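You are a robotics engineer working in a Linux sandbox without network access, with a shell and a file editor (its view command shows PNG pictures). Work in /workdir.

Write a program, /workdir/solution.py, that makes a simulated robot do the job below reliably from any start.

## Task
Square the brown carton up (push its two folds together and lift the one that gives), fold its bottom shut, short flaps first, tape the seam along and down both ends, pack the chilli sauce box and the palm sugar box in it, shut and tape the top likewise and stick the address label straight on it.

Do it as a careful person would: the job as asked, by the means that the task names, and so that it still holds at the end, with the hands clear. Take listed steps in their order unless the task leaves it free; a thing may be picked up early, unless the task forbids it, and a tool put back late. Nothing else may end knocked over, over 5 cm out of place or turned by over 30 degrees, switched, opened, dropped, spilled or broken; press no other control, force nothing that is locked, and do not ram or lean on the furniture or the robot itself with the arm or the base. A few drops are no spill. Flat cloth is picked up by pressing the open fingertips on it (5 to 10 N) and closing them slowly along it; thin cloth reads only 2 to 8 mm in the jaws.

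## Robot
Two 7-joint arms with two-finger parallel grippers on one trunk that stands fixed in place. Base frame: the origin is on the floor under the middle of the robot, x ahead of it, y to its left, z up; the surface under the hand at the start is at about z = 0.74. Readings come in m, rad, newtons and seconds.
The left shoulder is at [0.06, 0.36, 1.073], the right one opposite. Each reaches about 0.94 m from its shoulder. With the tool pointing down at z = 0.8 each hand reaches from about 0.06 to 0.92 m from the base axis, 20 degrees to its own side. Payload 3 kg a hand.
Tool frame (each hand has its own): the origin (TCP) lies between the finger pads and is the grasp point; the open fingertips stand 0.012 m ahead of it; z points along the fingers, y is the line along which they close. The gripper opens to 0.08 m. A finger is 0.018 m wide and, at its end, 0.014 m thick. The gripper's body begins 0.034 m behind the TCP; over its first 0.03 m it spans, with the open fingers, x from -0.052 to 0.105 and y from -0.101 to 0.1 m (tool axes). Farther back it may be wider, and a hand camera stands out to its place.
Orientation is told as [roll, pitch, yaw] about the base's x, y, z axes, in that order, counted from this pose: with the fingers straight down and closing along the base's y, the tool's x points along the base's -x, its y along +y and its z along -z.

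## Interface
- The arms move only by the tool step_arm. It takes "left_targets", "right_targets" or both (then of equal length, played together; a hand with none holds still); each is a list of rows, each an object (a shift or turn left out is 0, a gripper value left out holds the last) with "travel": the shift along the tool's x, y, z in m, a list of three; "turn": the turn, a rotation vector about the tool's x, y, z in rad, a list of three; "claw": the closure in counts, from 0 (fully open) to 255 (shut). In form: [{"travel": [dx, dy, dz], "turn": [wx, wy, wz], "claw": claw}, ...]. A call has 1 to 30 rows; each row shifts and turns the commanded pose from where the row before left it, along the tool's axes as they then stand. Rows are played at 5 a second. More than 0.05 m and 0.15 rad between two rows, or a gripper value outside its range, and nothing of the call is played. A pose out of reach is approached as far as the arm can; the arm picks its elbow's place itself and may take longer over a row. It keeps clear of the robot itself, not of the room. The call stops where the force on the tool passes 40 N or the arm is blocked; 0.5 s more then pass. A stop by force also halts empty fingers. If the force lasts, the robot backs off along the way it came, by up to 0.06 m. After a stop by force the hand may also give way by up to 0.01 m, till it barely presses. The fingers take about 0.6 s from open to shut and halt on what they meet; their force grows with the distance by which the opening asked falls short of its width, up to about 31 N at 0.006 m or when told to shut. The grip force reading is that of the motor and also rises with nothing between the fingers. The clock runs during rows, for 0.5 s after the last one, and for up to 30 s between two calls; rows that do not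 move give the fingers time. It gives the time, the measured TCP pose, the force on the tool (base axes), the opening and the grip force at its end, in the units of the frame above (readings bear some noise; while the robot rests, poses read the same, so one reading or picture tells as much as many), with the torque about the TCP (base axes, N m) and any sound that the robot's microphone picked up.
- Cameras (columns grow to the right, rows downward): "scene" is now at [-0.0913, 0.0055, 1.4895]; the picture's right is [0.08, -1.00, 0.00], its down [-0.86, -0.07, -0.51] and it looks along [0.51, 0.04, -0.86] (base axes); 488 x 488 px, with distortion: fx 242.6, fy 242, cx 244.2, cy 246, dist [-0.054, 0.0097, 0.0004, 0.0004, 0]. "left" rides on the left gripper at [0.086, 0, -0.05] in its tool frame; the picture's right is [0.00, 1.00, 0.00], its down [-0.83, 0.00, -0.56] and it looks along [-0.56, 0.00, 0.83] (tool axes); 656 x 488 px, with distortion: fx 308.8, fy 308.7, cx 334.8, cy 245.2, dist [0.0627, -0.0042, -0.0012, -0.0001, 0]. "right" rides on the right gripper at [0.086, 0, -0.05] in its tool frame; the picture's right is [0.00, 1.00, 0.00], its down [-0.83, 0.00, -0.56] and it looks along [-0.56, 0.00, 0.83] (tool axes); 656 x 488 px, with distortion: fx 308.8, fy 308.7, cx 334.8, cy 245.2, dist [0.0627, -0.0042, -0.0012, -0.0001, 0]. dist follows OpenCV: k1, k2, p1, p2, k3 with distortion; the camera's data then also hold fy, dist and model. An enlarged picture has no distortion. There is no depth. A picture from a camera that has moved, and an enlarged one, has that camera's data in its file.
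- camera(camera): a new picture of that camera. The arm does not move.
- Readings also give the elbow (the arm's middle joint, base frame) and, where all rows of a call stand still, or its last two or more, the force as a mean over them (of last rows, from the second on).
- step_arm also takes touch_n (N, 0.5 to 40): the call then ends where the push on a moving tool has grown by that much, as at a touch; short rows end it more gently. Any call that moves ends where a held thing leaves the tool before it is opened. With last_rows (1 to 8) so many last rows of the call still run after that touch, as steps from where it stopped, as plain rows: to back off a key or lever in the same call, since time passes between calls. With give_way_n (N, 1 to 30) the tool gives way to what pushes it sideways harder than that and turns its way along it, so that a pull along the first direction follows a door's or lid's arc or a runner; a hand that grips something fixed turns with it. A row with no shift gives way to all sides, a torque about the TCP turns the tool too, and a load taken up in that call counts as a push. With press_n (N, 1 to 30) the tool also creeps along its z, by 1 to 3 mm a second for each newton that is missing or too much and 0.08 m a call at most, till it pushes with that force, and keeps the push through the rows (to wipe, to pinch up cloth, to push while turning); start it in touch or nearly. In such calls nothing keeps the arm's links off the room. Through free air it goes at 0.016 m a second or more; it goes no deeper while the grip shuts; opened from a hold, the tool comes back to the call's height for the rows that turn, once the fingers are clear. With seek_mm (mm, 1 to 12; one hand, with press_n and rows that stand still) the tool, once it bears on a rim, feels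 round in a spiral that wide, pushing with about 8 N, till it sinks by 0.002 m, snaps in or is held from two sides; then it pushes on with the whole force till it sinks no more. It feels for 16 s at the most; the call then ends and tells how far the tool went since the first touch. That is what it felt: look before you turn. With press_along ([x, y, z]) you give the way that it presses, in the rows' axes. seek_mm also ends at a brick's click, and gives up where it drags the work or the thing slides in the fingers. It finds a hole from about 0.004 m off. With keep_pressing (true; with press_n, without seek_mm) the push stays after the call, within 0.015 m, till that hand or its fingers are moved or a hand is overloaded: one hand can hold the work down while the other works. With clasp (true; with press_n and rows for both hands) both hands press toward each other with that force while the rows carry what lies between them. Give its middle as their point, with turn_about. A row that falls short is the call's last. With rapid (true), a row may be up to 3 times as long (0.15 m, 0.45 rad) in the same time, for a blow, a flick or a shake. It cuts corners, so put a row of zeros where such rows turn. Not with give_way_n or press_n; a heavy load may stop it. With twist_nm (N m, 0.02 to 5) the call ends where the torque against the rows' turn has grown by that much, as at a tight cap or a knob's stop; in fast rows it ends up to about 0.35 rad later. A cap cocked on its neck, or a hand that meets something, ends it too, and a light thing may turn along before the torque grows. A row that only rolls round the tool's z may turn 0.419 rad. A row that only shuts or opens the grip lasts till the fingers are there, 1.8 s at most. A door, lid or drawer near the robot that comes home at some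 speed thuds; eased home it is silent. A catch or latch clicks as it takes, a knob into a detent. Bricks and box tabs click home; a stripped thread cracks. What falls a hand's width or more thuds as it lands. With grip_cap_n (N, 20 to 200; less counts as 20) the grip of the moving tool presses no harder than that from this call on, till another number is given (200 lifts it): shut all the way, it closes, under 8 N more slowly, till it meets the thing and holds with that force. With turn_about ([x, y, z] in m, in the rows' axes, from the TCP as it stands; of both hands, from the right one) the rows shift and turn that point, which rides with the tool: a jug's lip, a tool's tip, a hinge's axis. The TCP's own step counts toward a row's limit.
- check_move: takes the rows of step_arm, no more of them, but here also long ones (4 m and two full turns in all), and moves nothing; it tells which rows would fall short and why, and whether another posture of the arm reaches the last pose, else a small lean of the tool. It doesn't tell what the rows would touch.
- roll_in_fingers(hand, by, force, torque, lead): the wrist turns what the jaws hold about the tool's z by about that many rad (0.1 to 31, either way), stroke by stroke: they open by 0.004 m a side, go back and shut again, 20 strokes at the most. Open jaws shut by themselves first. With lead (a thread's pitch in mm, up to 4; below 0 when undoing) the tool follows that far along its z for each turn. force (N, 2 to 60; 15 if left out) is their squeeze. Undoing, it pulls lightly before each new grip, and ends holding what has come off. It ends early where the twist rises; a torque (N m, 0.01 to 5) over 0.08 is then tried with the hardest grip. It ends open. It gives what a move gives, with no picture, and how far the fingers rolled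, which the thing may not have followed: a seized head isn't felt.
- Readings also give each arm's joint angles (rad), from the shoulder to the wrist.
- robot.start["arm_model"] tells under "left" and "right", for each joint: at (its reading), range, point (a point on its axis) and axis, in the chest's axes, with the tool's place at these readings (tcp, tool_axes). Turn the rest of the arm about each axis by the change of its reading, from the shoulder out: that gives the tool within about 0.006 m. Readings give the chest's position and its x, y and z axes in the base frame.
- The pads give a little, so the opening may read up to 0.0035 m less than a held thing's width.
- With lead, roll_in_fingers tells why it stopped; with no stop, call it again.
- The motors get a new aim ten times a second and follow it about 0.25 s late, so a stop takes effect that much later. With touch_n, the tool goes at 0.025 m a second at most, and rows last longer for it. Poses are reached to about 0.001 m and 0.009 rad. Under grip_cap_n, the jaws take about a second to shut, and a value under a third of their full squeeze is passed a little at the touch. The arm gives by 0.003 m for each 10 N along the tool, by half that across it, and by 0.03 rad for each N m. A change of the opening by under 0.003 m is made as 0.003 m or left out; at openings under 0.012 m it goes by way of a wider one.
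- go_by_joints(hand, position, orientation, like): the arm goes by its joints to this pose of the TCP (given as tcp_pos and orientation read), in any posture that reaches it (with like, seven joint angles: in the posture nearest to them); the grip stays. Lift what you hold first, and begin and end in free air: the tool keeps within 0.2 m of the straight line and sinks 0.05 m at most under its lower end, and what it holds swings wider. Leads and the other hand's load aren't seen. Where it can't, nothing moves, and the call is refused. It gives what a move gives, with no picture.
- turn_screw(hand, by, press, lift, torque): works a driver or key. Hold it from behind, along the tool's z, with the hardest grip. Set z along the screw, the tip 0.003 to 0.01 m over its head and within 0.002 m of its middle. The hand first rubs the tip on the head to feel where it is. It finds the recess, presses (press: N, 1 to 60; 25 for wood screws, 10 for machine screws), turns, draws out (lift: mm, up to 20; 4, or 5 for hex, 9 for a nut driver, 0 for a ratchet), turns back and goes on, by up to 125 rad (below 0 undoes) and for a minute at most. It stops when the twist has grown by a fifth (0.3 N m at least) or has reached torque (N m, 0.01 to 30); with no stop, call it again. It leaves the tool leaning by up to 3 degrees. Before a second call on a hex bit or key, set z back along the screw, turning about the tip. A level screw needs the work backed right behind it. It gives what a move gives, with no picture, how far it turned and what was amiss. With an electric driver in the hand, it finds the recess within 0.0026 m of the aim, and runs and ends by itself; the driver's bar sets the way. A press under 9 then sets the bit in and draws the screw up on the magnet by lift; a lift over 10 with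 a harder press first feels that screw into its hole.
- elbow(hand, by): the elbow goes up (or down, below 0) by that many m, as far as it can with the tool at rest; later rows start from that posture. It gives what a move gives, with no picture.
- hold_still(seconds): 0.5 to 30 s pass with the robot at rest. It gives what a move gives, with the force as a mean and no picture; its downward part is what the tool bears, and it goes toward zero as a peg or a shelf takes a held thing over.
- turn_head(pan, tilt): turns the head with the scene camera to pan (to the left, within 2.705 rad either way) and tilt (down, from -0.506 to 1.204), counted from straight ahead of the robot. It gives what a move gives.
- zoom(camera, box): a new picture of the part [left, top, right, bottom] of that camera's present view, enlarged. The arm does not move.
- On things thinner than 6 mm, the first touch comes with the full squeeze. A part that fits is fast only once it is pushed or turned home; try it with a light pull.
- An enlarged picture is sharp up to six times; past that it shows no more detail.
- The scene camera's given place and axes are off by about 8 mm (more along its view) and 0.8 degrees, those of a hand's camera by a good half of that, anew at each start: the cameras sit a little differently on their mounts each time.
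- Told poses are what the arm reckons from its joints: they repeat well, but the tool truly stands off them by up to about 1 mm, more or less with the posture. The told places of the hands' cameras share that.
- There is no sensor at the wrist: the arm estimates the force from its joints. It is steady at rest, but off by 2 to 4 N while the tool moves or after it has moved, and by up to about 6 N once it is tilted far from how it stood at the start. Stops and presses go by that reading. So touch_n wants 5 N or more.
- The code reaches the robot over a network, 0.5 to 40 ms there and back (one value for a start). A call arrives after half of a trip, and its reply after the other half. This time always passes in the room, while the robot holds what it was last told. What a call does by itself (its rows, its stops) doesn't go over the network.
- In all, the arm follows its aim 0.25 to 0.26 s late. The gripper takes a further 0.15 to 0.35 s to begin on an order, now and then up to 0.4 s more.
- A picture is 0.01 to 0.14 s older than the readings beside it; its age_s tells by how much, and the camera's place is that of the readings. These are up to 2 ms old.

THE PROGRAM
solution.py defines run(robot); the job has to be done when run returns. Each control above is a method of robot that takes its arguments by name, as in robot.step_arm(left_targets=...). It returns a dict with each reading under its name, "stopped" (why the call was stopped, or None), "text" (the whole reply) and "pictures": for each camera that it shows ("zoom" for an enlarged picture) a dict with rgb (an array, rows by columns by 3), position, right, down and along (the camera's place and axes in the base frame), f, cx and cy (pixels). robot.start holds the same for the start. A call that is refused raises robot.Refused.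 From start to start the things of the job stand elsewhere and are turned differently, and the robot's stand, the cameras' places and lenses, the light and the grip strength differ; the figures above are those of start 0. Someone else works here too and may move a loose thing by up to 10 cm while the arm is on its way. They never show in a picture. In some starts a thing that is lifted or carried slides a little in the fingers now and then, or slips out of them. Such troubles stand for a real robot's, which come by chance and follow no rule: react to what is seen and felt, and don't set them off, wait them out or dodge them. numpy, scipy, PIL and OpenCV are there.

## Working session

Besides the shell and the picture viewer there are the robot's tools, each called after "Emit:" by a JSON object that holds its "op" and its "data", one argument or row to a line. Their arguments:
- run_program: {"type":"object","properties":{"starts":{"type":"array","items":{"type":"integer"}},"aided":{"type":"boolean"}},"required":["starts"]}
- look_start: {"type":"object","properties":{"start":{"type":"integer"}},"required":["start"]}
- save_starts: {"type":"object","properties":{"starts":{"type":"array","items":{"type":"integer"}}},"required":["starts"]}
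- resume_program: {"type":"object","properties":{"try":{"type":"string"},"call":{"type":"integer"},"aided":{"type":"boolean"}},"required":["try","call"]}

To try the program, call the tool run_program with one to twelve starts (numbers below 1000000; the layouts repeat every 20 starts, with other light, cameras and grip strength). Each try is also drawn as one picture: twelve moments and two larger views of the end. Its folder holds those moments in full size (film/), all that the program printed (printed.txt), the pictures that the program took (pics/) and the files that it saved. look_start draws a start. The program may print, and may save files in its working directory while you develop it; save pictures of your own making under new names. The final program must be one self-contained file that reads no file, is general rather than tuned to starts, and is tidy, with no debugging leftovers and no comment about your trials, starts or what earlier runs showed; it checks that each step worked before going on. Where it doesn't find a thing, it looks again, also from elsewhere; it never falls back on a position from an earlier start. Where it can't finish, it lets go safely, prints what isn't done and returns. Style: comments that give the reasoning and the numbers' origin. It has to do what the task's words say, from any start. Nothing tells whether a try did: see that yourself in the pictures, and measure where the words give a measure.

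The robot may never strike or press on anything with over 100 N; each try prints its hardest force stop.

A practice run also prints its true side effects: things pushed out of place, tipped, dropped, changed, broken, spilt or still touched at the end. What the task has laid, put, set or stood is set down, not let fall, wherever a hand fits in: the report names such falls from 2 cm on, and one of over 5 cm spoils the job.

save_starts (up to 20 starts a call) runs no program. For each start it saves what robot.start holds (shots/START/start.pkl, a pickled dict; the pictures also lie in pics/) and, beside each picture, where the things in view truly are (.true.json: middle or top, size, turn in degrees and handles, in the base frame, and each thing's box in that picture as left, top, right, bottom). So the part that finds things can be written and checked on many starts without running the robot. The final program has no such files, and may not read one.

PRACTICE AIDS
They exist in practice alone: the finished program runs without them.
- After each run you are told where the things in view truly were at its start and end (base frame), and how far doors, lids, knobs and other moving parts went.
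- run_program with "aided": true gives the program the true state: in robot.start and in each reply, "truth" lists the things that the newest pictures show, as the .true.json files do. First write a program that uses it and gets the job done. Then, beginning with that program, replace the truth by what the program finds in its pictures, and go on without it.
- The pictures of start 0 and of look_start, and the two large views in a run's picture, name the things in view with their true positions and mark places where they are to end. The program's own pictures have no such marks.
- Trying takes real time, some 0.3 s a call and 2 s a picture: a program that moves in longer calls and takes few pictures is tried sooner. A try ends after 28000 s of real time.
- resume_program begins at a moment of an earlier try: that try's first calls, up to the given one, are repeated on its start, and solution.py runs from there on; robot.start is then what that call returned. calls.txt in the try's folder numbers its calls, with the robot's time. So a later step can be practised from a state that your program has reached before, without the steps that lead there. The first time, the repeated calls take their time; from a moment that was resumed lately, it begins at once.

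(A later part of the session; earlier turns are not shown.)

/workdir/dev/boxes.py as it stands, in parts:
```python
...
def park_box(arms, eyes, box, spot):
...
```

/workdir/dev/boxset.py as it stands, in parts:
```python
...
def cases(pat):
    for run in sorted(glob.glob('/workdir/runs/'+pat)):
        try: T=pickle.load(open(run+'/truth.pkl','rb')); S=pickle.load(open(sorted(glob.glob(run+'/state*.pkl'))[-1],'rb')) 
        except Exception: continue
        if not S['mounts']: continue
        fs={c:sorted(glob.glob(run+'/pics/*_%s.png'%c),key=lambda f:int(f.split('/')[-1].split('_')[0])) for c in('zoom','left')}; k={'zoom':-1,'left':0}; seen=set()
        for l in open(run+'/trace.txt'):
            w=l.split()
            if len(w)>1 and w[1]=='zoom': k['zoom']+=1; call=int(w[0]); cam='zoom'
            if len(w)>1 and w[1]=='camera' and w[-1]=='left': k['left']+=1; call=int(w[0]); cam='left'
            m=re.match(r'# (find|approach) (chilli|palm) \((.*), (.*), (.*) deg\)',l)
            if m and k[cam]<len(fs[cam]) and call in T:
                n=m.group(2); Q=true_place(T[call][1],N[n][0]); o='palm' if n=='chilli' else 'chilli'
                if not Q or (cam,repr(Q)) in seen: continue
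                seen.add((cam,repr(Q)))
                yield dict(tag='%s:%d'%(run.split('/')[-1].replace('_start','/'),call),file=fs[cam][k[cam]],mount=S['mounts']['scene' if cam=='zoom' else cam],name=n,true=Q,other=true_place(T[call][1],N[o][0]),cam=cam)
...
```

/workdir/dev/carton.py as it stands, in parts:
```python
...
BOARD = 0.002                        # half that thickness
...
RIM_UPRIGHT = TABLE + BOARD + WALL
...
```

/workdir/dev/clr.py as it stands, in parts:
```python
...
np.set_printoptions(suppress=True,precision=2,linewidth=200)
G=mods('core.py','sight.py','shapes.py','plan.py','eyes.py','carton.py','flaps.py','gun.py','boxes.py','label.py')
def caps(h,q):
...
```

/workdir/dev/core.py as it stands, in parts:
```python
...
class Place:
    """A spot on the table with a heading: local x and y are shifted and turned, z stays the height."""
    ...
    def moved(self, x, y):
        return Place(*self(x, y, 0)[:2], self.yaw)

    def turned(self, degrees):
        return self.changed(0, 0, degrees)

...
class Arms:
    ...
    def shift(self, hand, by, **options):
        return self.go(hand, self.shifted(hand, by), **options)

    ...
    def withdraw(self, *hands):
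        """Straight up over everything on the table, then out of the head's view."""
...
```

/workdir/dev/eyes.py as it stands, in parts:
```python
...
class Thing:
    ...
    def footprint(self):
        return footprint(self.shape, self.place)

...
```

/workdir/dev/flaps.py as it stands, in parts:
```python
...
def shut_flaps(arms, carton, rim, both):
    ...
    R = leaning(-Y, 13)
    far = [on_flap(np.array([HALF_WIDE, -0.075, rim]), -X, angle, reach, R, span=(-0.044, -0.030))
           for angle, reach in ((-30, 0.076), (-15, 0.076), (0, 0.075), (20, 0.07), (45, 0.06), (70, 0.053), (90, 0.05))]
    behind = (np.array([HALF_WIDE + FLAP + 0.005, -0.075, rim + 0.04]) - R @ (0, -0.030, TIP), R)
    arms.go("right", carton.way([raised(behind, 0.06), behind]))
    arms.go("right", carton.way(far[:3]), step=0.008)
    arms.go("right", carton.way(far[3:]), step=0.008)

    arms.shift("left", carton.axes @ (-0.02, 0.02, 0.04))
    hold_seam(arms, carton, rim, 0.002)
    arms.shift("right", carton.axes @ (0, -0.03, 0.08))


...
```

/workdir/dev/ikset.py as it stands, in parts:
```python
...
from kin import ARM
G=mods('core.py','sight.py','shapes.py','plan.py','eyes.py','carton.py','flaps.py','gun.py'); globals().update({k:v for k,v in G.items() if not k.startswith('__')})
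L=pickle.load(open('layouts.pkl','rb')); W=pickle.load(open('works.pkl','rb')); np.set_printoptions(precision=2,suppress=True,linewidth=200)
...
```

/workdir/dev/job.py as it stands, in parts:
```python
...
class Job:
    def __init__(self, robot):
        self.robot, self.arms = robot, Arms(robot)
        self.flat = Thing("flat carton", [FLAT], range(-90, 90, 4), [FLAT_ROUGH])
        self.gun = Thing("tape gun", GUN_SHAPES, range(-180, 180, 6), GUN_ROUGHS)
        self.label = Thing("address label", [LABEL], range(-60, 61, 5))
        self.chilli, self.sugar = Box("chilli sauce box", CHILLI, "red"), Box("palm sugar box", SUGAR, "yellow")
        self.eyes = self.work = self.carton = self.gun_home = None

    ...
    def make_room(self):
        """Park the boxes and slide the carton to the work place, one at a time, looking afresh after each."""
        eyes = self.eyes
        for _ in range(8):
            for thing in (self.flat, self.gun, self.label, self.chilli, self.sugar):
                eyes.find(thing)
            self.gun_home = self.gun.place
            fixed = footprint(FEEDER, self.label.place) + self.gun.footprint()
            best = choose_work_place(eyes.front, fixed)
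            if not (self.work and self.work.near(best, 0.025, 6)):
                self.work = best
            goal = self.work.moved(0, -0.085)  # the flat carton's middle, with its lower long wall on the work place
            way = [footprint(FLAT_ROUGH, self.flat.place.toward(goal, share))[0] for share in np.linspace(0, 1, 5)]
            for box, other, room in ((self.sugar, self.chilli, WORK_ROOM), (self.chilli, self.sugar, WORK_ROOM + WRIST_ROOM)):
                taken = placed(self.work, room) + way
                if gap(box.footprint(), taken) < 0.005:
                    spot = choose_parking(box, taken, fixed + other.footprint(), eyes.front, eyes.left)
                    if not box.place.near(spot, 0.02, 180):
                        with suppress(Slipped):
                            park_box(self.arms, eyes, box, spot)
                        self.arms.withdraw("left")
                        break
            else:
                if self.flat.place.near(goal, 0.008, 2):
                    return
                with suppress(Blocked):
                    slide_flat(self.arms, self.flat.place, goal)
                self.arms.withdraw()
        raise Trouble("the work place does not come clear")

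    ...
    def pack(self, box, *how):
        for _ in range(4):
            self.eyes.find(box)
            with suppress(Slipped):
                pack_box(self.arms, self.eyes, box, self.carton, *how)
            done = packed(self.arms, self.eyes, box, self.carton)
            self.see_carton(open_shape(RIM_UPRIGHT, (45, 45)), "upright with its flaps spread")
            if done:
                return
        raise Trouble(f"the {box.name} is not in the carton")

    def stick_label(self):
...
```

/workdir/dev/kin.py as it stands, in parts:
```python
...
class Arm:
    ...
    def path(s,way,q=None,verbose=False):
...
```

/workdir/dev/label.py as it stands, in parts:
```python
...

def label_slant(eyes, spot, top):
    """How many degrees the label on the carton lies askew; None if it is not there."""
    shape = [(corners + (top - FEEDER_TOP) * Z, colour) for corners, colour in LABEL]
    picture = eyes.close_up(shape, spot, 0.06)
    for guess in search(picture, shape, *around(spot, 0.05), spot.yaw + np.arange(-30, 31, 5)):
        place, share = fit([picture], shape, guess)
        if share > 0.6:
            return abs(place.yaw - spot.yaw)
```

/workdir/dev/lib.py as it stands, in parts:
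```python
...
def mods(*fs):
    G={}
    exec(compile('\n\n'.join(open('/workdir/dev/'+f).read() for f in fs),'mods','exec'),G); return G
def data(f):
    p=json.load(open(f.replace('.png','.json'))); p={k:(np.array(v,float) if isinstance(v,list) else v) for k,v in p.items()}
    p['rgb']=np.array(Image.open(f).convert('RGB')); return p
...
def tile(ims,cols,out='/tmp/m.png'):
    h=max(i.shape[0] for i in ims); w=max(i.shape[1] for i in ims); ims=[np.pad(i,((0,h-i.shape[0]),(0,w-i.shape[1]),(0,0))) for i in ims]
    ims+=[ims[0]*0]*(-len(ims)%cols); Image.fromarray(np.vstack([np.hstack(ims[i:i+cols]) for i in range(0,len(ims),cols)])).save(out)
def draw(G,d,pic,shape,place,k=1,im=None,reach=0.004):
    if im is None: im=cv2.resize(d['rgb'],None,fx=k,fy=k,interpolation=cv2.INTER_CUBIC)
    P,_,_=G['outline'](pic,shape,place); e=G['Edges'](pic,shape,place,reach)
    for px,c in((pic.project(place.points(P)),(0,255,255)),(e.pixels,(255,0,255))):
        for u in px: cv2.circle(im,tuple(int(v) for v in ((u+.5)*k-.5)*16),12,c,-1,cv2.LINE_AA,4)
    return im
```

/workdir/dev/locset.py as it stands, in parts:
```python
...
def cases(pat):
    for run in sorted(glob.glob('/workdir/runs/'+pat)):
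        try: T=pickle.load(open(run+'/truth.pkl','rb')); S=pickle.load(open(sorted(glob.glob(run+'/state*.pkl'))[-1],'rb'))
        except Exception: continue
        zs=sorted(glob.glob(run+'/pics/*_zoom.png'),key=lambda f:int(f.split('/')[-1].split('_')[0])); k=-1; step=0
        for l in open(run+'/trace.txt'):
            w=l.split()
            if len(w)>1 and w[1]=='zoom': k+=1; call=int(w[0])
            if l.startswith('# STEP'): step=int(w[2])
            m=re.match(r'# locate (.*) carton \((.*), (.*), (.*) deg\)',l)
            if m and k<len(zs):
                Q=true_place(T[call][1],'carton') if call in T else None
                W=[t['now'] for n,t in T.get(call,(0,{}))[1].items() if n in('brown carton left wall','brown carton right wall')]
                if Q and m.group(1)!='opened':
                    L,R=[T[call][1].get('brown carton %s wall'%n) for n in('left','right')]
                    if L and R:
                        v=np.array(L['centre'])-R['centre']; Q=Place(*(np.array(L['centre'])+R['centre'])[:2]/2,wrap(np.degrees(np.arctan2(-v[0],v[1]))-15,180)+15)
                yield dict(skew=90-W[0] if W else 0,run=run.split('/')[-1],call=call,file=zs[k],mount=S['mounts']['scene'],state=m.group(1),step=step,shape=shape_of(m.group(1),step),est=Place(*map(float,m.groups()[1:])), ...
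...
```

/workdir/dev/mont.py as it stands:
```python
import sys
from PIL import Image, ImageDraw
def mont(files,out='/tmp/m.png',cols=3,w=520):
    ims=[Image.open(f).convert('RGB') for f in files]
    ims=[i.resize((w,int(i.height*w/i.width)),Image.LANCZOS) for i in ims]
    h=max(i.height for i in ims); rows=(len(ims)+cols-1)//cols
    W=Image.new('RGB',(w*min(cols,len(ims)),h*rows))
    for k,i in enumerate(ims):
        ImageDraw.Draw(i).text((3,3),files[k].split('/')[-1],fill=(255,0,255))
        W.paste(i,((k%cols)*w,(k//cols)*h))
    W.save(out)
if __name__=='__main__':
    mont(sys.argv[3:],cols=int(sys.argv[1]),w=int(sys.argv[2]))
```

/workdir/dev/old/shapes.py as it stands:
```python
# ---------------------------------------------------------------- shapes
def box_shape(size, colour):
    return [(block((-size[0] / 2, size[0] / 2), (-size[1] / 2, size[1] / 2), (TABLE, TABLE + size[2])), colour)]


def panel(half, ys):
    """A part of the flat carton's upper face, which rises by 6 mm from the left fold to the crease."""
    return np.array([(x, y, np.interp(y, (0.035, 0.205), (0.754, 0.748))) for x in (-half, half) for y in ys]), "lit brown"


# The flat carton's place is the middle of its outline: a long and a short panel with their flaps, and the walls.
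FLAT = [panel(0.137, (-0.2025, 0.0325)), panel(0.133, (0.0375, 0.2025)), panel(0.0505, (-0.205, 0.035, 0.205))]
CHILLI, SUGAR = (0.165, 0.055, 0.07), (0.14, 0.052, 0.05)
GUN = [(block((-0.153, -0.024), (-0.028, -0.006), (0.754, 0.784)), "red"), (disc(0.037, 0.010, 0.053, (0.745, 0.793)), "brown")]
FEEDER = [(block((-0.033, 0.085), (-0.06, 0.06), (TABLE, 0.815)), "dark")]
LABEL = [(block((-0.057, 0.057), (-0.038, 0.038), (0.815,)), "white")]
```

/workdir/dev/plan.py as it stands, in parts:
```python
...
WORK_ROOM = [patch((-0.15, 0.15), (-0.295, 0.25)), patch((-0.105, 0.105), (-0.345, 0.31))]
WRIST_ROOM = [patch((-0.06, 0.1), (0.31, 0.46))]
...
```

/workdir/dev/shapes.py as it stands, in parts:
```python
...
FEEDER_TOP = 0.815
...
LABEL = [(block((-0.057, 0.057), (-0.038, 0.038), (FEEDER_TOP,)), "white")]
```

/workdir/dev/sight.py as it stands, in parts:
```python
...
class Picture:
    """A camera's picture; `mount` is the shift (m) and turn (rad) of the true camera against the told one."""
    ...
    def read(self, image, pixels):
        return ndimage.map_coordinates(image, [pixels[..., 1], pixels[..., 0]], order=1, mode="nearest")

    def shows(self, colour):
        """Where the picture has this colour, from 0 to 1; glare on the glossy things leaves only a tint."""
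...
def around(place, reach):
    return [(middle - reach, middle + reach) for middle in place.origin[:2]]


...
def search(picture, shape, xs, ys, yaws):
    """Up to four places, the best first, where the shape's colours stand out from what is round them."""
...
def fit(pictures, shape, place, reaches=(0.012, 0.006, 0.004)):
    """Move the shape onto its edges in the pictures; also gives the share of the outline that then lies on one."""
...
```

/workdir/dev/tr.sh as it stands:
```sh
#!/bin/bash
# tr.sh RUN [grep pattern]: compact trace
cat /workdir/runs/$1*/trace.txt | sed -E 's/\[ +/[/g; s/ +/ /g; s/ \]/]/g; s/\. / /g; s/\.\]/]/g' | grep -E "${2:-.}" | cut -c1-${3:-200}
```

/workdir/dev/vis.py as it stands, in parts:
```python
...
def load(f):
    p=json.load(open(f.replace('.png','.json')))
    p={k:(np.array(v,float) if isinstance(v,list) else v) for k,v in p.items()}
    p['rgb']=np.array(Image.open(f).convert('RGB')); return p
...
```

View /tmp/m.png

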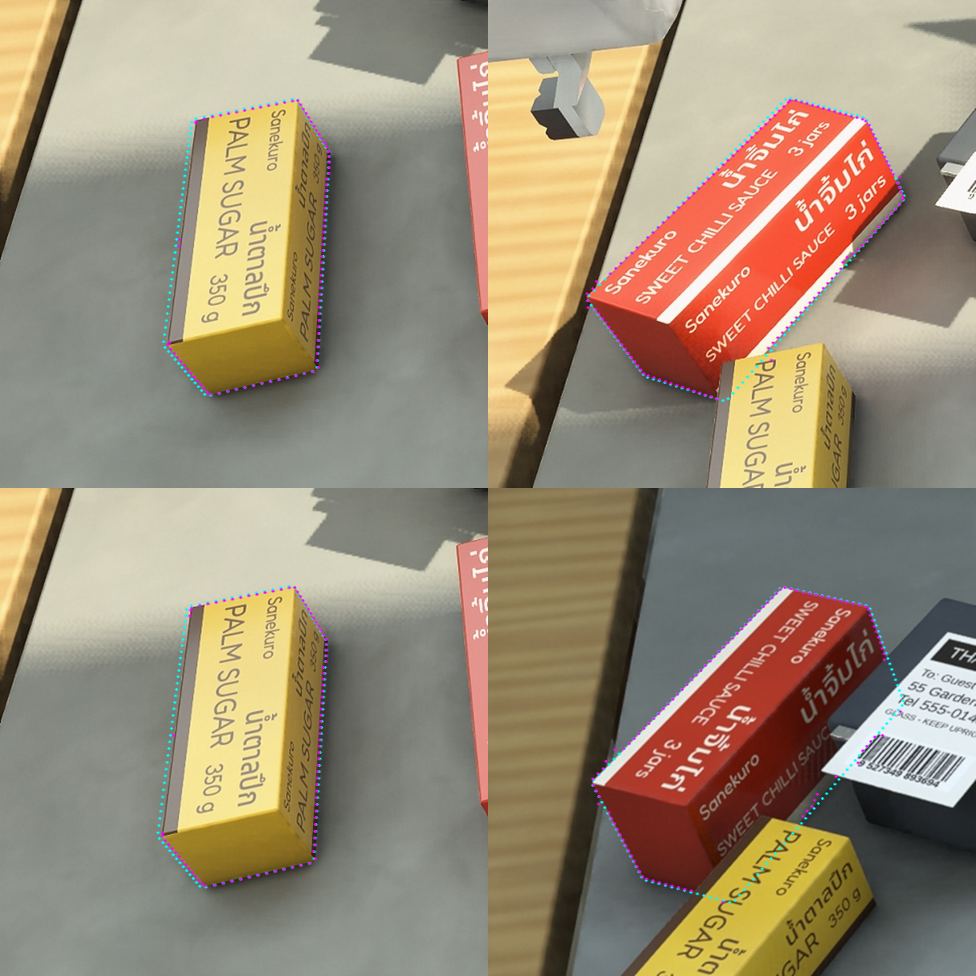

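```bash
cd /workdir/dev; cat rooms.py; ./tr.sh 095_start219 . 230 | tail -32
```

```text
from lib import *
G=mods('core.py','sight.py','shapes.py','plan.py'); globals().update({k:v for k,v in G.items() if not k.startswith('__')})
L=pickle.load(open('layouts.pkl','rb'))
for i in range(20):
    l=L[i]; lab=Place(*l['label']); gun=Place(*l['gun'])
    F,U=footprint(FEEDER,lab),footprint(GUN,gun)
    w=choose_work_place(l['edge'][0],F+U); R=placed(w,WORK_ROOM+WRIST_ROOM)
    loc=lambda P:np.vstack([w.local(p) for p in P])
    u=loc(U[1:]); f=loc(F)
    print(i,w,'feeder %.3f gun %.3f'%(gap(R,F),gap(R,U)),'roll x %.2f..%.2f ymax %.3f'%(u[:,0].min(),u[:,0].max(),u[:,1].max()),'| feeder x>%.3f y>%.3f'%(f[:,0].min(),f[:,1].min()),'flat',l['flat'],'gun',l['gun'],'edge',l['edge'])
288 506 step pack_box:1255 l[0.436 -0.27 0.813] F[0 -0 2] w0.0520 q[0.7 1 0.5 1.3 -0.3 1 -0.1] 
289 509 step pack_box:1256 l[0.437 -0.27 0.814] F[2 -2 1] w0.0598 q[0.7 1 0.5 1.3 -0.3 1 -0.1] 
290 510 step pack_box:1257 l[0.441 -0.269 0.841] F[-1 0 -1] w0.0598 q[0.7 0.9 0.5 1.3 -0.3 1 -0.1] 
291 511 step pack_box:1258 l[0.462 -0.261 0.924] F[1 -2 -0] w0.0598 q[0.7 0.8 0.4 1.3 -0.3 1.1 -0.1] 
292 513 step packed:1264 l[0.462 -0.261 1.023] F[1 -0 -1] w0.0798 q[0.7 0.7 0.4 1.2 -0.3 1.3 -0.1] 
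293 camera packed:1265 left
294 514 step see_carton withdraw:234 l[0.462 -0.26 1.053] F[0 -1 1] w0.0798 q[0.7 0.7 0.4 1.2 -0.3 1.3 -0.1] 
295 517 go_b see_carton withdraw:235 l[0.419 0.33 1.08] F[1 -1 -0] w0.0798 q[0.1 -0.6 0 2.6 0 1.1 0.1] 
296 zoom loc locate:691 scene
# locate upright with its flaps spread carton (0.4563, -0.2416, 19.0 deg) skew -1.8 1.00
# STEP 7 fold its top shut call 296
297 520 go_b shut_flaps:975 l[0.371 0.004 1.1] F[0 -2 1] w0.0798 q[-0.4 -1.1 1 2.7 2 1.2 -1.6] 
298 526 go_b shut_flaps:975 r[0.547 -0.506 1.1] F[-0 -1 -0] w0.0000 q[-1.8 0.8 1.9 2.1 -0.8 1.4 -3.2] 
299 528 step shut_flaps:976 l[0.417 -0.092 0.903] F[1 -2 1] w0.0000 q[-0.9 -1.1 1.8 2.5 2.6 1.1 -1.9] r[0.523 -0.325 0.921] F[-0 0 -1] w0.0801 q[-1.5 0.7 1.6 2.4 -1 1 -2.7] 
300 530 step shut_flaps:977 l[0.43 -0.127 0.878] F[-1 3 10] w0.0000 q[-1 -1.1 1.9 2.3 2.6 1.1 -1.9] r[0.504 -0.271 0.915] F[-0 -5 -1] w0.0801 q[-1.4 0.7 1.6 2.5 -0.9 0.9 -2.6] 
301 533 step shut_flaps:978 l[0.433 -0.139 0.855] F[-0 -1 3] w0.0000 q[-1 -1.2 1.9 2.3 2.7 1.1 -1.9] r[0.491 -0.23 0.855] F[1 -2 3] w0.0801 q[-1.1 0.7 1.3 2.5 -1.1 0.8 -2.4] 
302 535 step shut_flaps:987 l[0.273 -0.221 0.876] F[-10 0 8] w0.0000 q[-0.8 -0.9 2.2 2 2.1 0 -1.1] 
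303 539 step shut_flaps:988 l[0.371 -0.189 0.904] F[-1 -3 5] w0.0000 q[-0.9 -0.9 2.1 2 2.1 0.2 -1.2] 
304 543 step shut_flaps:990 r[0.578 -0.284 0.964] F[-0 0 -1] w0.0601 q[-1.3 0.5 1.4 2.2 -0.4 0.9 -1.5] 
305 545 step shut_flaps:991 l[0.391 -0.183 0.862] F[-2 2 6] w0.0000 q[-1.4 -0.8 2.7 1.9 1.8 -0.3 -0.8] 
306 546 step shut_flaps:998 r[0.622 -0.266 0.896] F[-1 -0 1] w0.0601 q[-0.9 0.7 1.1 2.1 -0.5 0.8 -1.5] 
307 549 step shut_flaps:999 r[0.539 -0.295 0.93] F[2 3 0] w0.0603 q[-1.4 0.5 1.5 2.4 -0.4 0.8 -1.5] 
308 553 step shut_flaps:1000 r[0.482 -0.315 0.861] F[-2 0 6] w0.0598 q[-1.4 0.5 1.3 2.6 -0.5 0.6 -1.5] 
309 554 step shut_flaps:1002 l[0.365 -0.172 0.899] F[0 -2 1] w0.0000 q[-1.4 -0.7 2.7 1.9 1.9 -0.4 -1] 
310 555 step shut_flaps hold_seam:1010 l[0.391 -0.16 0.9] F[-0 -3 0] w0.0601 q[-1.8 -0.6 2.8 1.7 2.9 -0.3 -2.5] 
311 zoom :0 scene
312 556 step :0 l[0.39 -0.161 0.9] F[0 -3 0] w0.0801 q[-1.8 -0.6 2.8 1.7 2.9 -0.3 -2.5] 
313 558 step withdraw:234 l[0.389 -0.16 0.983] F[0 -2 1] w0.0801 q[-1.8 -0.4 2.9 1.7 2.8 -0.5 -2.6] 
314 563 go_b withdraw:235 l[0.42 0.33 1.08] F[0 -1 1] w0.0801 q[0 -0.6 0 2.6 0 1.1 0.1] 
315 564 step :0 r[0.482 -0.315 0.863] F[-1 0 9] w0.0796 q[-1.4 0.5 1.3 2.6 -0.5 0.6 -1.6] 
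316 566 step withdraw:234 r[0.482 -0.315 1.049] F[-2 2 -1] w0.0801 q[-2 0.7 2.1 2.4 -0.4 1.1 -1.5] 
317 570 go_b withdraw:235 r[0.45 -0.519 1.14] F[-2 -1 -1] w0.0801 q[-0.4 -0.4 0 2.3 0 1.2 -0.4] 
```

```bash
cd /workdir/dev; python3 - <<'E'
s=open('flaps.py').read()
s=s.replace('''    arms.shift("left", carton.axes @ (-0.02, 0.02, 0.04))
    hold_seam''','''    arms.shift("left", carton.axes @ (-0.02, 0.02, 0.04))
    arms.withdraw("left")  # which unwinds its wrist
    hold_seam''')
open('flaps.py','w').write(s)
s=open('job.py').read()
s=s.replace('''        self.eyes = self.work''','''        self.chilli.other, self.sugar.other = self.sugar, self.chilli
        self.eyes = self.work''')
s=s.replace('''            for box, other, room in ((self.sugar, self.chilli, WORK_ROOM), (self.chilli, self.sugar, WORK_ROOM + WRIST_ROOM)):''','''            for box, room in ((self.sugar, WORK_ROOM), (self.chilli, WORK_ROOM + WRIST_ROOM)):''')
s=s.replace("fixed + other.footprint(), eyes.front","fixed + self.label.footprint() + box.other.footprint(), eyes.front")
s=s.replace('''                            park_box(self.arms, eyes, box, spot)
''','''                            park_box(self.arms, eyes, box, spot)
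                            box.place = spot
''')
s=s.replace('''            if done:
                return
''','''            if done:
                box.place = None
                return
''')
open('job.py','w').write(s)
E
for s in 200 204 206 212; do echo; ./tr.sh 095_start$s . 210 | sed -n '/STEP 9/,$p' | grep -E 'label|#' | head -24; done
```

```text
# STEP 9 stick the label on call 521
# find label (0.6501, 0.1967, -26.0 deg) err 4.7 -0.3 -0.0 1.00
# approach label (0.6487, 0.1973, -26.0 deg) err 3.2 -0.3 -0.0 0.99
525 921 go_b take_label:1284 l[0.534 0.253 0.939] F[-0 0 1] w0.0598 q[-1.4 0.6 1.4 2.5 -2.4 0.2 0.1] 
526 923 step take_label:1285 l[0.574 0.234 0.838] F[-0 1 2] w0.0358 q[-1.1 0.9 1.1 2.3 -2.6 0.4 0.1] 
527 926 step take_label:1286 l[0.607 0.218 0.832] F[-2 1 1] w0.0358 q[-1 1 1.1 2.2 -2.5 0.4 0] 
528 927 step take_label:1287 l[0.61 0.217 0.84] F[0 0 6] w0.0002 q[-1 1 1.1 2.2 -2.6 0.4 0] stopped in row 1 (left hand): the force on the tool passed its limit at 40 N (the readings are from after the stop); t

# STEP 9 stick the label on call 500
# find label (0.7284, 0.1026, -0.3 deg) err 3.4 -2.4 -0.3 0.97
# locate clear of the feeder carton (0.5523, -0.1020, 10.4 deg) skew -1.7 0.95
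# approach label (0.7271, 0.1048, -0.5 deg) err 2.1 -0.2 -0.5 0.97
514 886 go_b take_label:1284 l[0.598 0.105 0.939] F[-2 -2 1] w0.0799 q[-0.6 0.4 1.1 2.3 -1.9 0.6 0.4] 
515 888 step take_label:1285 l[0.644 0.106 0.839] F[-1 -2 2] w0.0361 q[-0.4 0.8 0.9 2.1 -2.2 0.7 0.4] 
516 891 step take_label:1286 l[0.681 0.106 0.832] F[-4 -1 -0] w0.0363 q[-0.4 0.9 0.8 2 -2.1 0.7 0.4] 
517 892 step take_label:1287 l[0.685 0.106 0.84] F[2 -2 16] w0.0004 q[-0.4 0.8 0.8 2 -2.2 0.7 0.4] 
518 893 hold take_label:1288 
519 898 step take_label:1289 l[0.755 0.104 0.987] F[-2 -1 0] w0.0001 q[-0.4 0.9 1.1 1.4 -1 1.2 -0.8] 
520 901 step lay_label:1295 l[0.595 -0.089 0.944] F[-2 -1 2] w0.0001 q[-0.5 1.2 1.3 1.9 -1.2 0.7 -1.7] 
521 906 step lay_label:1296 l[0.589 -0.058 0.877] F[-1 -5 10] w0.0001 q[-0.5 1.3 1.2 1.9 -1.3 0.5 -1.7] 
522 908 step lay_label:1298 l[0.589 -0.059 0.876] F[-1 -1 0] w0.0141 q[-0.5 1.3 1.2 1.9 -1.3 0.5 -1.7] 
523 911 step lay_label:1299 l[0.581 -0.008 0.894] F[-0 -1 1] w0.0141 q[-0.7 1.2 1.3 2.1 -1.3 0.6 -1.8] 
524 915 step press_label:1307 l[0.604 -0.137 0.862] F[-1 -1 0] w0.0302 q[0.1 1.1 1 1.3 -1 1.2 -0.2] 
525 917 step press_label:1308 l[0.604 -0.137 0.861] F[-2 -1 0] w0.0302 q[0.1 1.1 1 1.3 -0.9 1.2 -0.2] 
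526 919 step press_label:1307 l[0.599 -0.115 0.862] F[-1 -1 -2] w0.0302 q[0 1.1 1 1.4 -0.9 1.2 -0.2] 
527 921 step press_label:1308 l[0.6 -0.115 0.861] F[-2 -1 -2] w0.0302 q[0 1.1 1 1.4 -0.9 1.2 -0.2] 
528 922 step press_label:1307 l[0.596 -0.093 0.862] F[-2 1 1] w0.0302 q[-0 1.1 1 1.5 -1 1.1 -0.2] 
529 924 step press_label:1308 l[0.596 -0.093 0.861] F[-1 -1 -1] w0.0302 q[-0 1.1 1 1.5 -1 1.1 -0.2] 
530 925 step press_label:1307 l[0.592 -0.072 0.862] F[-3 1 1] w0.0302 q[-0.1 1 1 1.6 -0.9 1.1 -0.2] 
531 927 step press_label:1308 l[0.592 -0.071 0.861] F[-3 1 -1] w0.0302 q[-0.1 1 1 1.6 -0.9 1.1 -0.2] 
532 928 step press_label:1307 l[0.587 -0.048 0.862] F[0 -0 1] w0.0302 q[-0.2 1 1 1.7 -1 1.1 -0.2] 
533 930 step press_label:1308 l[0.588 -0.049 0.861] F[-2 0 -0] w0.0302 q[-0.2 1 1 1.7 -1 1.1 -0.2] 

# STEP 9 stick the label on call 447
# find label (0.7547, 0.1760, -31.4 deg) err -1.1 -0.7 0.6 1.00
# approach label (0.7578, 0.1757, -31.9 deg) err 1.7 0.7 0.1 1.00
451 810 go_b take_label:1284 l[0.649 0.244 0.939] F[-1 -1 2] w0.0600 q[-1 0.7 1 2.1 -1.9 0 -0.5] 
452 812 step take_label:1285 l[0.687 0.22 0.838] F[0 1 3] w0.0360 q[-0.9 1.1 1 1.9 -2.2 0.2 -0.4] 
453 815 step take_label:1286 l[0.718 0.2 0.833] F[-4 1 1] w0.0362 q[-0.7 1.1 0.9 1.8 -2.1 0.2 -0.5] 
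454 816 step take_label:1287 l[0.722 0.198 0.839] F[4 -4 14] w0.0003 q[-0.8 1.1 0.9 1.8 -2.1 0.2 -0.5] 
455 817 hold take_label:1288 
456 822 step take_label:1289 l[0.782 0.162 0.987] F[0 -0 1] w0.0003 q[-0.5 0.9 1.1 1.4 -0.9 1.1 -1.5] 
457 826 step lay_label:1295 l[0.645 -0.066 0.945] F[-1 0 3] w0.0003 q[-0.5 1.2 1.2 1.8 -1 0.6 -1.8] 
458 831 step lay_label:1296 l[0.637 -0.035 0.876] F[-2 -0 8] w0.0003 q[-0.5 1.2 1.1 1.8 -1.1 0.5 -1.8] 
459 832 step lay_label:1298 l[0.637 -0.035 0.876] F[-1 -0 2] w0.0142 q[-0.5 1.2 1.1 1.8 -1.1 0.5 -1.8] 
460 835 step lay_label:1299 l[0.625 0.014 0.895] F[-1 -0 2] w0.0142 q[-0.6 1.1 1.2 2 -1.1 0.5 -1.9] 
461 838 step press_label:1307 l[0.658 -0.114 0.862] F[-1 0 -1] w0.0302 q[0.2 1.1 0.8 1.1 -0.7 1.2 -0.4] 
462 840 step press_label:1308 l[0.658 -0.114 0.862] F[-1 0 -1] w0.0302 q[0.2 1.1 0.8 1.1 -0.8 1.2 -0.3] 
463 842 step press_label:1307 l[0.652 -0.092 0.862] F[-0 -0 0] w0.0302 q[0.1 1.1 0.8 1.3 -0.8 1.1 -0.3] 
464 844 step press_label:1308 l[0.652 -0.092 0.862] F[-0 0 -1] w0.0302 q[0.1 1.1 0.8 1.3 -0.8 1.1 -0.3] 
465 845 step press_label:1307 l[0.647 -0.07 0.862] F[-0 0 0] w0.0302 q[0.1 1 0.8 1.4 -0.8 1.1 -0.3] 
466 847 step press_label:1308 l[0.647 -0.07 0.862] F[-1 1 -1] w0.0302 q[0.1 1 0.8 1.4 -0.8 1.1 -0.3] 
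467 848 step press_label:1307 l[0.641 -0.049 0.862] F[-1 -1 -0] w0.0302 q[-0 1 0.8 1.5 -0.8 1 -0.3] 
468 850 step press_label:1308 l[0.642 -0.049 0.862] F[-1 -1 -1] w0.0302 q[-0 1 0.8 1.5 -0.8 1 -0.3] 
469 852 step press_label:1307 l[0.636 -0.026 0.862] F[-1 -0 1] w0.0302 q[-0.1 0.9 0.8 1.6 -0.8 1 -0.3] 
470 854 step press_label:1308 l[0.636 -0.026 0.862] F[-0 0 0] w0.0302 q[-0.1 0.9 0.8 1.6 -0.8 1 -0.3] 
# locate shut carton (0.6017, -0.0806, 14.1 deg) skew -0.9 0.95

# STEP 9 stick the label on call 440
# find label (0.6404, 0.0706, -24.4 deg) err -1.3 -1.1 0.6 1.00
# approach label (0.6409, 0.0708, -24.5 deg) err -0.9 -0.6 0.5 1.00
444 804 go_b take_label:1284 l[0.524 0.124 0.939] F[0 1 -0] w0.0596 q[-1.1 0.8 1.5 2.5 -2.2 0.6 0] 
445 806 step take_label:1285 l[0.565 0.105 0.838] F[-0 2 -1] w0.0357 q[-0.8 1 1.2 2.3 -2.5 0.7 0.1] 
446 808 step take_label:1286 l[0.599 0.089 0.833] F[-1 2 -2] w0.0358 q[-0.8 1.1 1.1 2.2 -2.4 0.6 0] 
447 810 step take_label:1287 l[0.6 0.088 0.841] F[0 0 16] w0.0006 q[-0.8 1.1 1.1 2.2 -2.4 0.6 0.1] 
448 811 hold take_label:1288 
449 815 step take_label:1289 l[0.666 0.06 0.987] F[0 -0 -2] w0.0001 q[-0.6 0.9 1.3 1.7 -1.1 1.1 -1] 
450 819 step lay_label:1295 l[0.491 -0.073 0.944] F[1 -0 0] w0.0001 q[-0.6 1.1 1.4 2.2 -1.5 0.6 -1.2] 
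451 824 step lay_label:1296 l[0.483 -0.043 0.876] F[2 -5 8] w0.0001 q[-0.6 1.2 1.2 2.2 -1.7 0.5 -1.1] 
452 826 step lay_label:1298 l[0.483 -0.043 0.877] F[0 -1 0] w0.0141 q[-0.6 1.2 1.2 2.2 -1.7 0.5 -1.1] 
453 829 step lay_label:1299 l[0.466 0.005 0.894] F[1 -0 -1] w0.0141 q[-0.8 1.1 1.3 2.4 -1.7 0.4 -1.2] 
454 832 step press_label:1307 l[0.508 -0.12 0.862] F[-1 -1 0] w0.0302 q[-0.1 1.1 1.2 1.7 -1.1 1.2 0.2] 
455 834 step press_label:1308 l[0.508 -0.119 0.862] F[0 -1 -1] w0.0302 q[-0.1 1.1 1.2 1.7 -1.1 1.2 0.2] 
456 835 step press_label:1307 l[0.501 -0.098 0.862] F[-1 -0 0] w0.0302 q[-0.2 1.1 1.2 1.8 -1.1 1.1 0.2] 
457 837 step press_label:1308 l[0.501 -0.098 0.862] F[0 -1 -1] w0.0302 q[-0.2 1.1 1.2 1.8 -1.1 1.1 0.2] 
458 838 step press_label:1307 l[0.494 -0.077 0.862] F[-0 0 0] w0.0302 q[-0.2 1 1.2 1.9 -1.1 1.1 0.2] 
459 840 step press_label:1308 l[0.494 -0.077 0.862] F[1 0 -1] w0.0302 q[-0.3 1.1 1.2 1.9 -1.1 1.1 0.2] 
460 842 step press_label:1307 l[0.487 -0.056 0.862] F[1 -0 -0] w0.0302 q[-0.3 1 1.2 2 -1.1 1.1 0.2] 
461 844 step press_label:1308 l[0.487 -0.056 0.862] F[0 -0 -2] w0.0302 q[-0.3 1 1.2 2 -1.1 1.1 0.2] 
462 845 step press_label:1307 l[0.48 -0.035 0.862] F[0 -1 1] w0.0302 q[-0.4 1 1.3 2 -1.1 1.1 0.2] 
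463 847 step press_label:1308 l[0.479 -0.034 0.862] F[0 0 -1] w0.0302 q[-0.4 1 1.2 2 -1.1 1.1 0.2] 
# locate shut carton (0.4515, -0.0910, 19.2 deg) skew -1.1 0.93
```

```bash
cd /workdir/dev; cat > /tmp/v.py <<'E'
import sys; sys.path.insert(0,'/workdir/dev')
from lib import *
G=mods('core.py','sight.py','shapes.py','plan.py','eyes.py','carton.py','label.py'); globals().update({k:v for k,v in G.items() if k[0]!='_'})
import re
ims=[]
for run in sys.argv[1:]:
    run='/workdir/runs/'+run; S=pickle.load(open(run+'/state9.pkl','rb'))
    zs=sorted(glob.glob(run+'/pics/*_zoom.png'),key=lambda f:int(f.split('/')[-1].split('_')[0])); k=-1; L=open(run+'/trace.txt').read().splitlines()
    for l in L:
        w=l.split()
        if len(w)>1 and w[1]=='zoom':
            k+=1
            if 'label_slant' in l: break
        m=re.match(r'# locate (.*) carton \((.*), (.*), (.*) deg\)',l)
        if m: c=Place(*map(float,m.groups()[1:]))
    d=data(zs[k]); pic=Picture(d,S['mounts']['scene']); top=RIM_UPRIGHT+BOARD; spot=c.moved(0.045,0).turned(-90)
    shape=[(corners+(top-FEEDER_TOP)*Z,colour) for corners,colour in LABEL]
    gs=search(pic,shape,*around(spot,0.05),spot.yaw+np.arange(-30,31,5)); print(run,spot,gs,pic.table_light,[fit([pic],shape,g) for g in gs+[spot]])
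    ims+=[draw(G,d,pic,shape,fit([pic],shape,spot)[0]),np.uint8(255*pic.shows('white'))[...,None].repeat(3,2)]
tile(ims,2)
E
python3 /tmp/v.py 095_start204 095_start206 095_start212
```

```text
/workdir/runs/095_start204 (0.5960, -0.0931, -79.5 deg) [(0.5660, -0.0871, -74.5 deg)] 176.62886 [((0.5640, -0.0850, -79.6 deg), np.float64(0.43617021276595747)), ((0.5990, -0.1018, -80.2 deg), np.float64(1.0))]
/workdir/runs/095_start206 (0.6453, -0.0696, -75.9 deg) [(0.6473, -0.0756, -75.9 deg)] 165.8808 [((0.6478, -0.0755, -75.4 deg), np.float64(1.0)), ((0.6478, -0.0755, -75.4 deg), np.float64(1.0))]
/workdir/runs/095_start212 (0.4940, -0.0762, -70.8 deg) [(0.4960, -0.0822, -70.8 deg)] 119.54529 [((0.4970, -0.0832, -71.1 deg), np.float64(1.0)), ((0.4970, -0.0832, -71.1 deg), np.float64(1.0))]
```

View /tmp/m.png

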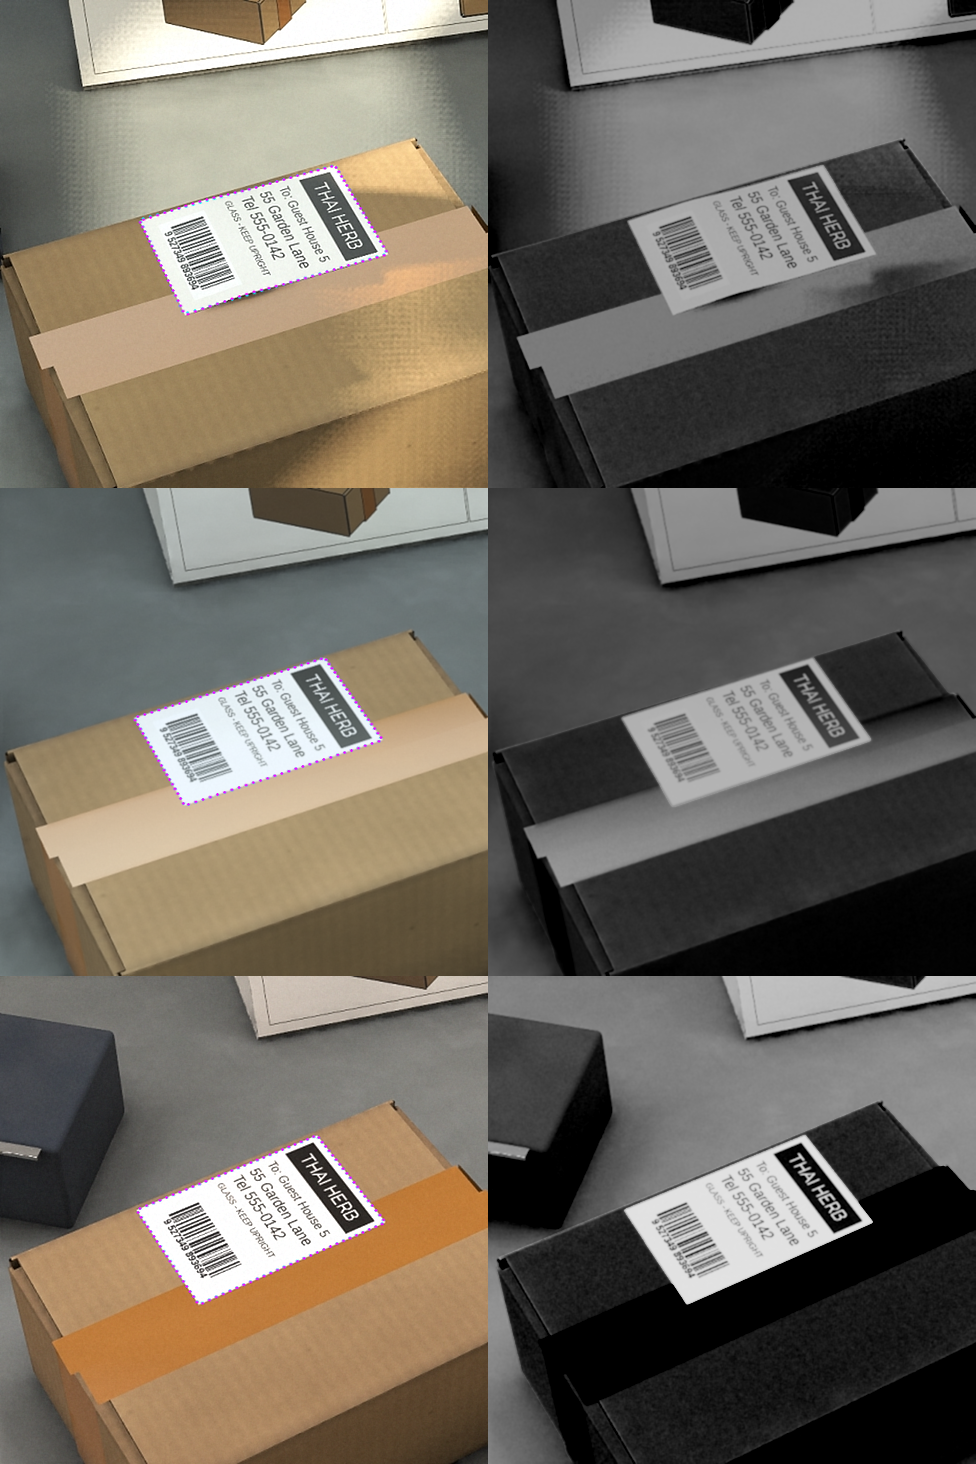

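```bash
cd /workdir/dev; ./tr.sh 095_start204 . 160 | sed -n '/STEP 9/,$p' | tail -22; ls /workdir/runs/095_start204/pics | tail -24 | grep png | tr '\n' ' '; ls /workdir/runs/095_start204/film; python3 - <<'E'
import pickle
T=pickle.load(open('/workdir/runs/095_start204/truth.pkl','rb'))
for k in sorted(T)[-8:]:
    print(k,T[k][0],T[k][1].get('address label'))
T=pickle.load(open('/workdir/runs/095_start212/truth.pkl','rb'))
k=max(T); print(T[k][1].get('address label')); print(list(T[k][1]))
E
```

```text
540 zoom find guesses:637 scene
541 zoom find guesses:637 scene
542 zoom find guesses:637 scene
543 zoom find guesses:637 scene
544 936 step pictures look_down:617 l[0.444 0.249 1.12] F[-4 -0 1] w0.0302 q[0.1 -0.5 0.2 2.4 0.1 1.2 0.2] 
545 camera pictures look_down:618 left
546 938 step pictures look_down:617 l[0.443 -0.051 1.12] F[-3 2 1] w0.0302 q[0.3 0 0.6 1.9 -0 1.2 0.8] 
547 camera pictures look_down:618 left
548 940 go_b find withdraw:235 l[0.42 0.33 1.08] F[-1 -1 -1] w0.0302 q[0 -0.6 0 2.6 0 1.1 0.1] 
# find label (0.6158, -0.1019, -80.3 deg) err 5.3 19.1 -0.3 0.66
549 943 step approach look_down:617 l[0.6 -0.016 0.979] F[-3 0 -1] w0.0302 q[0.4 0.4 0.3 1.7 -0.1 1 -0.7] 
550 camera approach look_down:618 left
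551 944 step approach look_down:617 l[0.587 -0.032 0.981] F[-2 -2 1] w0.0302 q[0.4 0.4 0.3 1.7 -0.1 1 -0.7] 
552 camera approach look_down:618 left
# approach label (0.6052, -0.1154, -79.9 deg) err 16.8 6.4 0.1 0.54
553 947 go_b take_label:1284 l[0.582 0.011 0.938] F[0 -1 0] w0.0302 q[-0.8 1.2 1.3 2.1 -1.1 0.4 -1.9] 
554 949 step take_label:1285 l[0.592 -0.024 0.875] F[-3 -2 6] w0.0358 q[-0.6 1.2 1.1 2 -1.2 0.3 -1.9] stopped in row 6 (left hand): the force on the tool passed
555 zoom :0 scene
556 952 step :0 l[0.592 -0.029 0.888] F[2 -11 25] w0.0764 q[-0.6 1.2 1.2 2 -1.2 0.3 -1.9] 
557 953 step withdraw:234 l[0.592 -0.023 1.05] F[-2 -2 -1] w0.0797 q[-0.8 1.1 1.5 2.1 -1 0.6 -1.9] 
558 957 go_b withdraw:235 l[0.42 0.33 1.08] F[-1 -2 -1] w0.0797 q[0 -0.6 0 2.6 0 1.1 0.1] 
559 957 step :0 r[0.45 -0.52 1.14] F[0 -1 -0] w0.0799 q[-0.4 -0.4 -0 2.3 -0 1.2 -0.4] 
588_zoom.png 589_zoom.png 590_scene.png 591_zoom.png 592_zoom.png 593_zoom.png 594_zoom.png 596_left.png 598_left.png 601_left.png 603_left.png 606_zoom.png 00_0s.png
01_30s.png
02_58s.png
03_93s.png
04_141s.png
05_230s.png
06_360s.png
07_477s.png
08_590s.png
09_649s.png
10_809s.png
11_957s.png
541 find guesses:637 {'name': 'address label', 'centre': [0.596, -0.1, 0.846], 'size': [0.076, 0.114, 0.0], 'yaw': -170.0, 'tilt': 3, 'foot_top_z': [0.845, 0.848]}
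542 find guesses:637 {'name': 'address label', 'centre': [0.596, -0.1, 0.846], 'size': [0.076, 0.114, 0.0], 'yaw': -170.0, 'tilt': 3, 'foot_top_z': [0.845, 0.848]}
543 find guesses:637 {'name': 'address label', 'centre': [0.596, -0.1, 0.846], 'size': [0.076, 0.114, 0.0], 'yaw': -170.0, 'tilt': 3, 'foot_top_z': [0.845, 0.848]}
545 pictures look_down:618 {'name': 'address label', 'centre': [0.596, -0.1, 0.846], 'size': [0.076, 0.114, 0.0], 'yaw': -170.0, 'tilt': 3, 'foot_top_z': [0.845, 0.848]}
547 pictures look_down:618 {'name': 'address label', 'centre': [0.596, -0.1, 0.846], 'size': [0.076, 0.114, 0.0], 'yaw': -170.0, 'tilt': 3, 'foot_top_z': [0.845, 0.848]}
550 approach look_down:618 {'name': 'address label', 'centre': [0.596, -0.1, 0.846], 'size': [0.076, 0.114, 0.0], 'yaw': -170.0, 'tilt': 3, 'foot_top_z': [0.845, 0.848]}
552 approach look_down:618 {'name': 'address label', 'centre': [0.596, -0.1, 0.846], 'size': [0.076, 0.114, 0.0], 'yaw': -170.0, 'tilt': 3, 'foot_top_z': [0.845, 0.848]}
555  :0 {'name': 'address label', 'centre': [0.599, -0.108, 0.846], 'size': [0.076, 0.114, 0.0], 'yaw': -170.0, 'tilt': 3, 'foot_top_z': [0.845, 0.848]}
{'name': 'address label', 'centre': [0.498, -0.082, 0.845], 'size': [0.076, 0.114, 0.0], 'yaw': -161.0, 'tilt': 0, 'foot_top_z': [0.845, 0.845]}
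['brown carton', 'chilli sauce box', 'brown carton inside', 'palm sugar box', 'address label', 'red tape gun', 'jar lid', 'brown carton left wall', 'brown carton left top flap']
```

```bash
cd /workdir/dev; rm -f /tmp/m.png; R=/workdir/runs/095_start204/pics; python3 mont.py 2 700 $R/601_left.png $R/603_left.png $R/591_zoom.png $R/606_zoom.png; cat /workdir/runs/095_start204/printed.txt | head -20
```

```text
SPY 75 make_room park_box:1236 stopped in row 5 (left hand): the held thing left the tool; the commanded pose is now the measured one []
SPY 373 strip fetch_gun:1441 stopped in row 6 (right hand): the held thing left the tool; the commanded pose is now the measured one []
TAPE NOT SEEN 397
label slant None
SPY 554  take_label:1285 stopped in row 6 (left hand): the force on the tool passed its limit at 54 N (the readings are from after the stop); the commanded pose is now the measured one ['stops so far: 1, the hardest at 54 N']
TROUBLE call 554 stopped in row 6 (left hand): the force on the tool passed its limit at 54 N (the readings are from after the stop); the commanded pose is now the measured one [('stick_label', 1481), ('take_label', 1285), ('go', 211), ('move', 176), ('take', 191)]
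```

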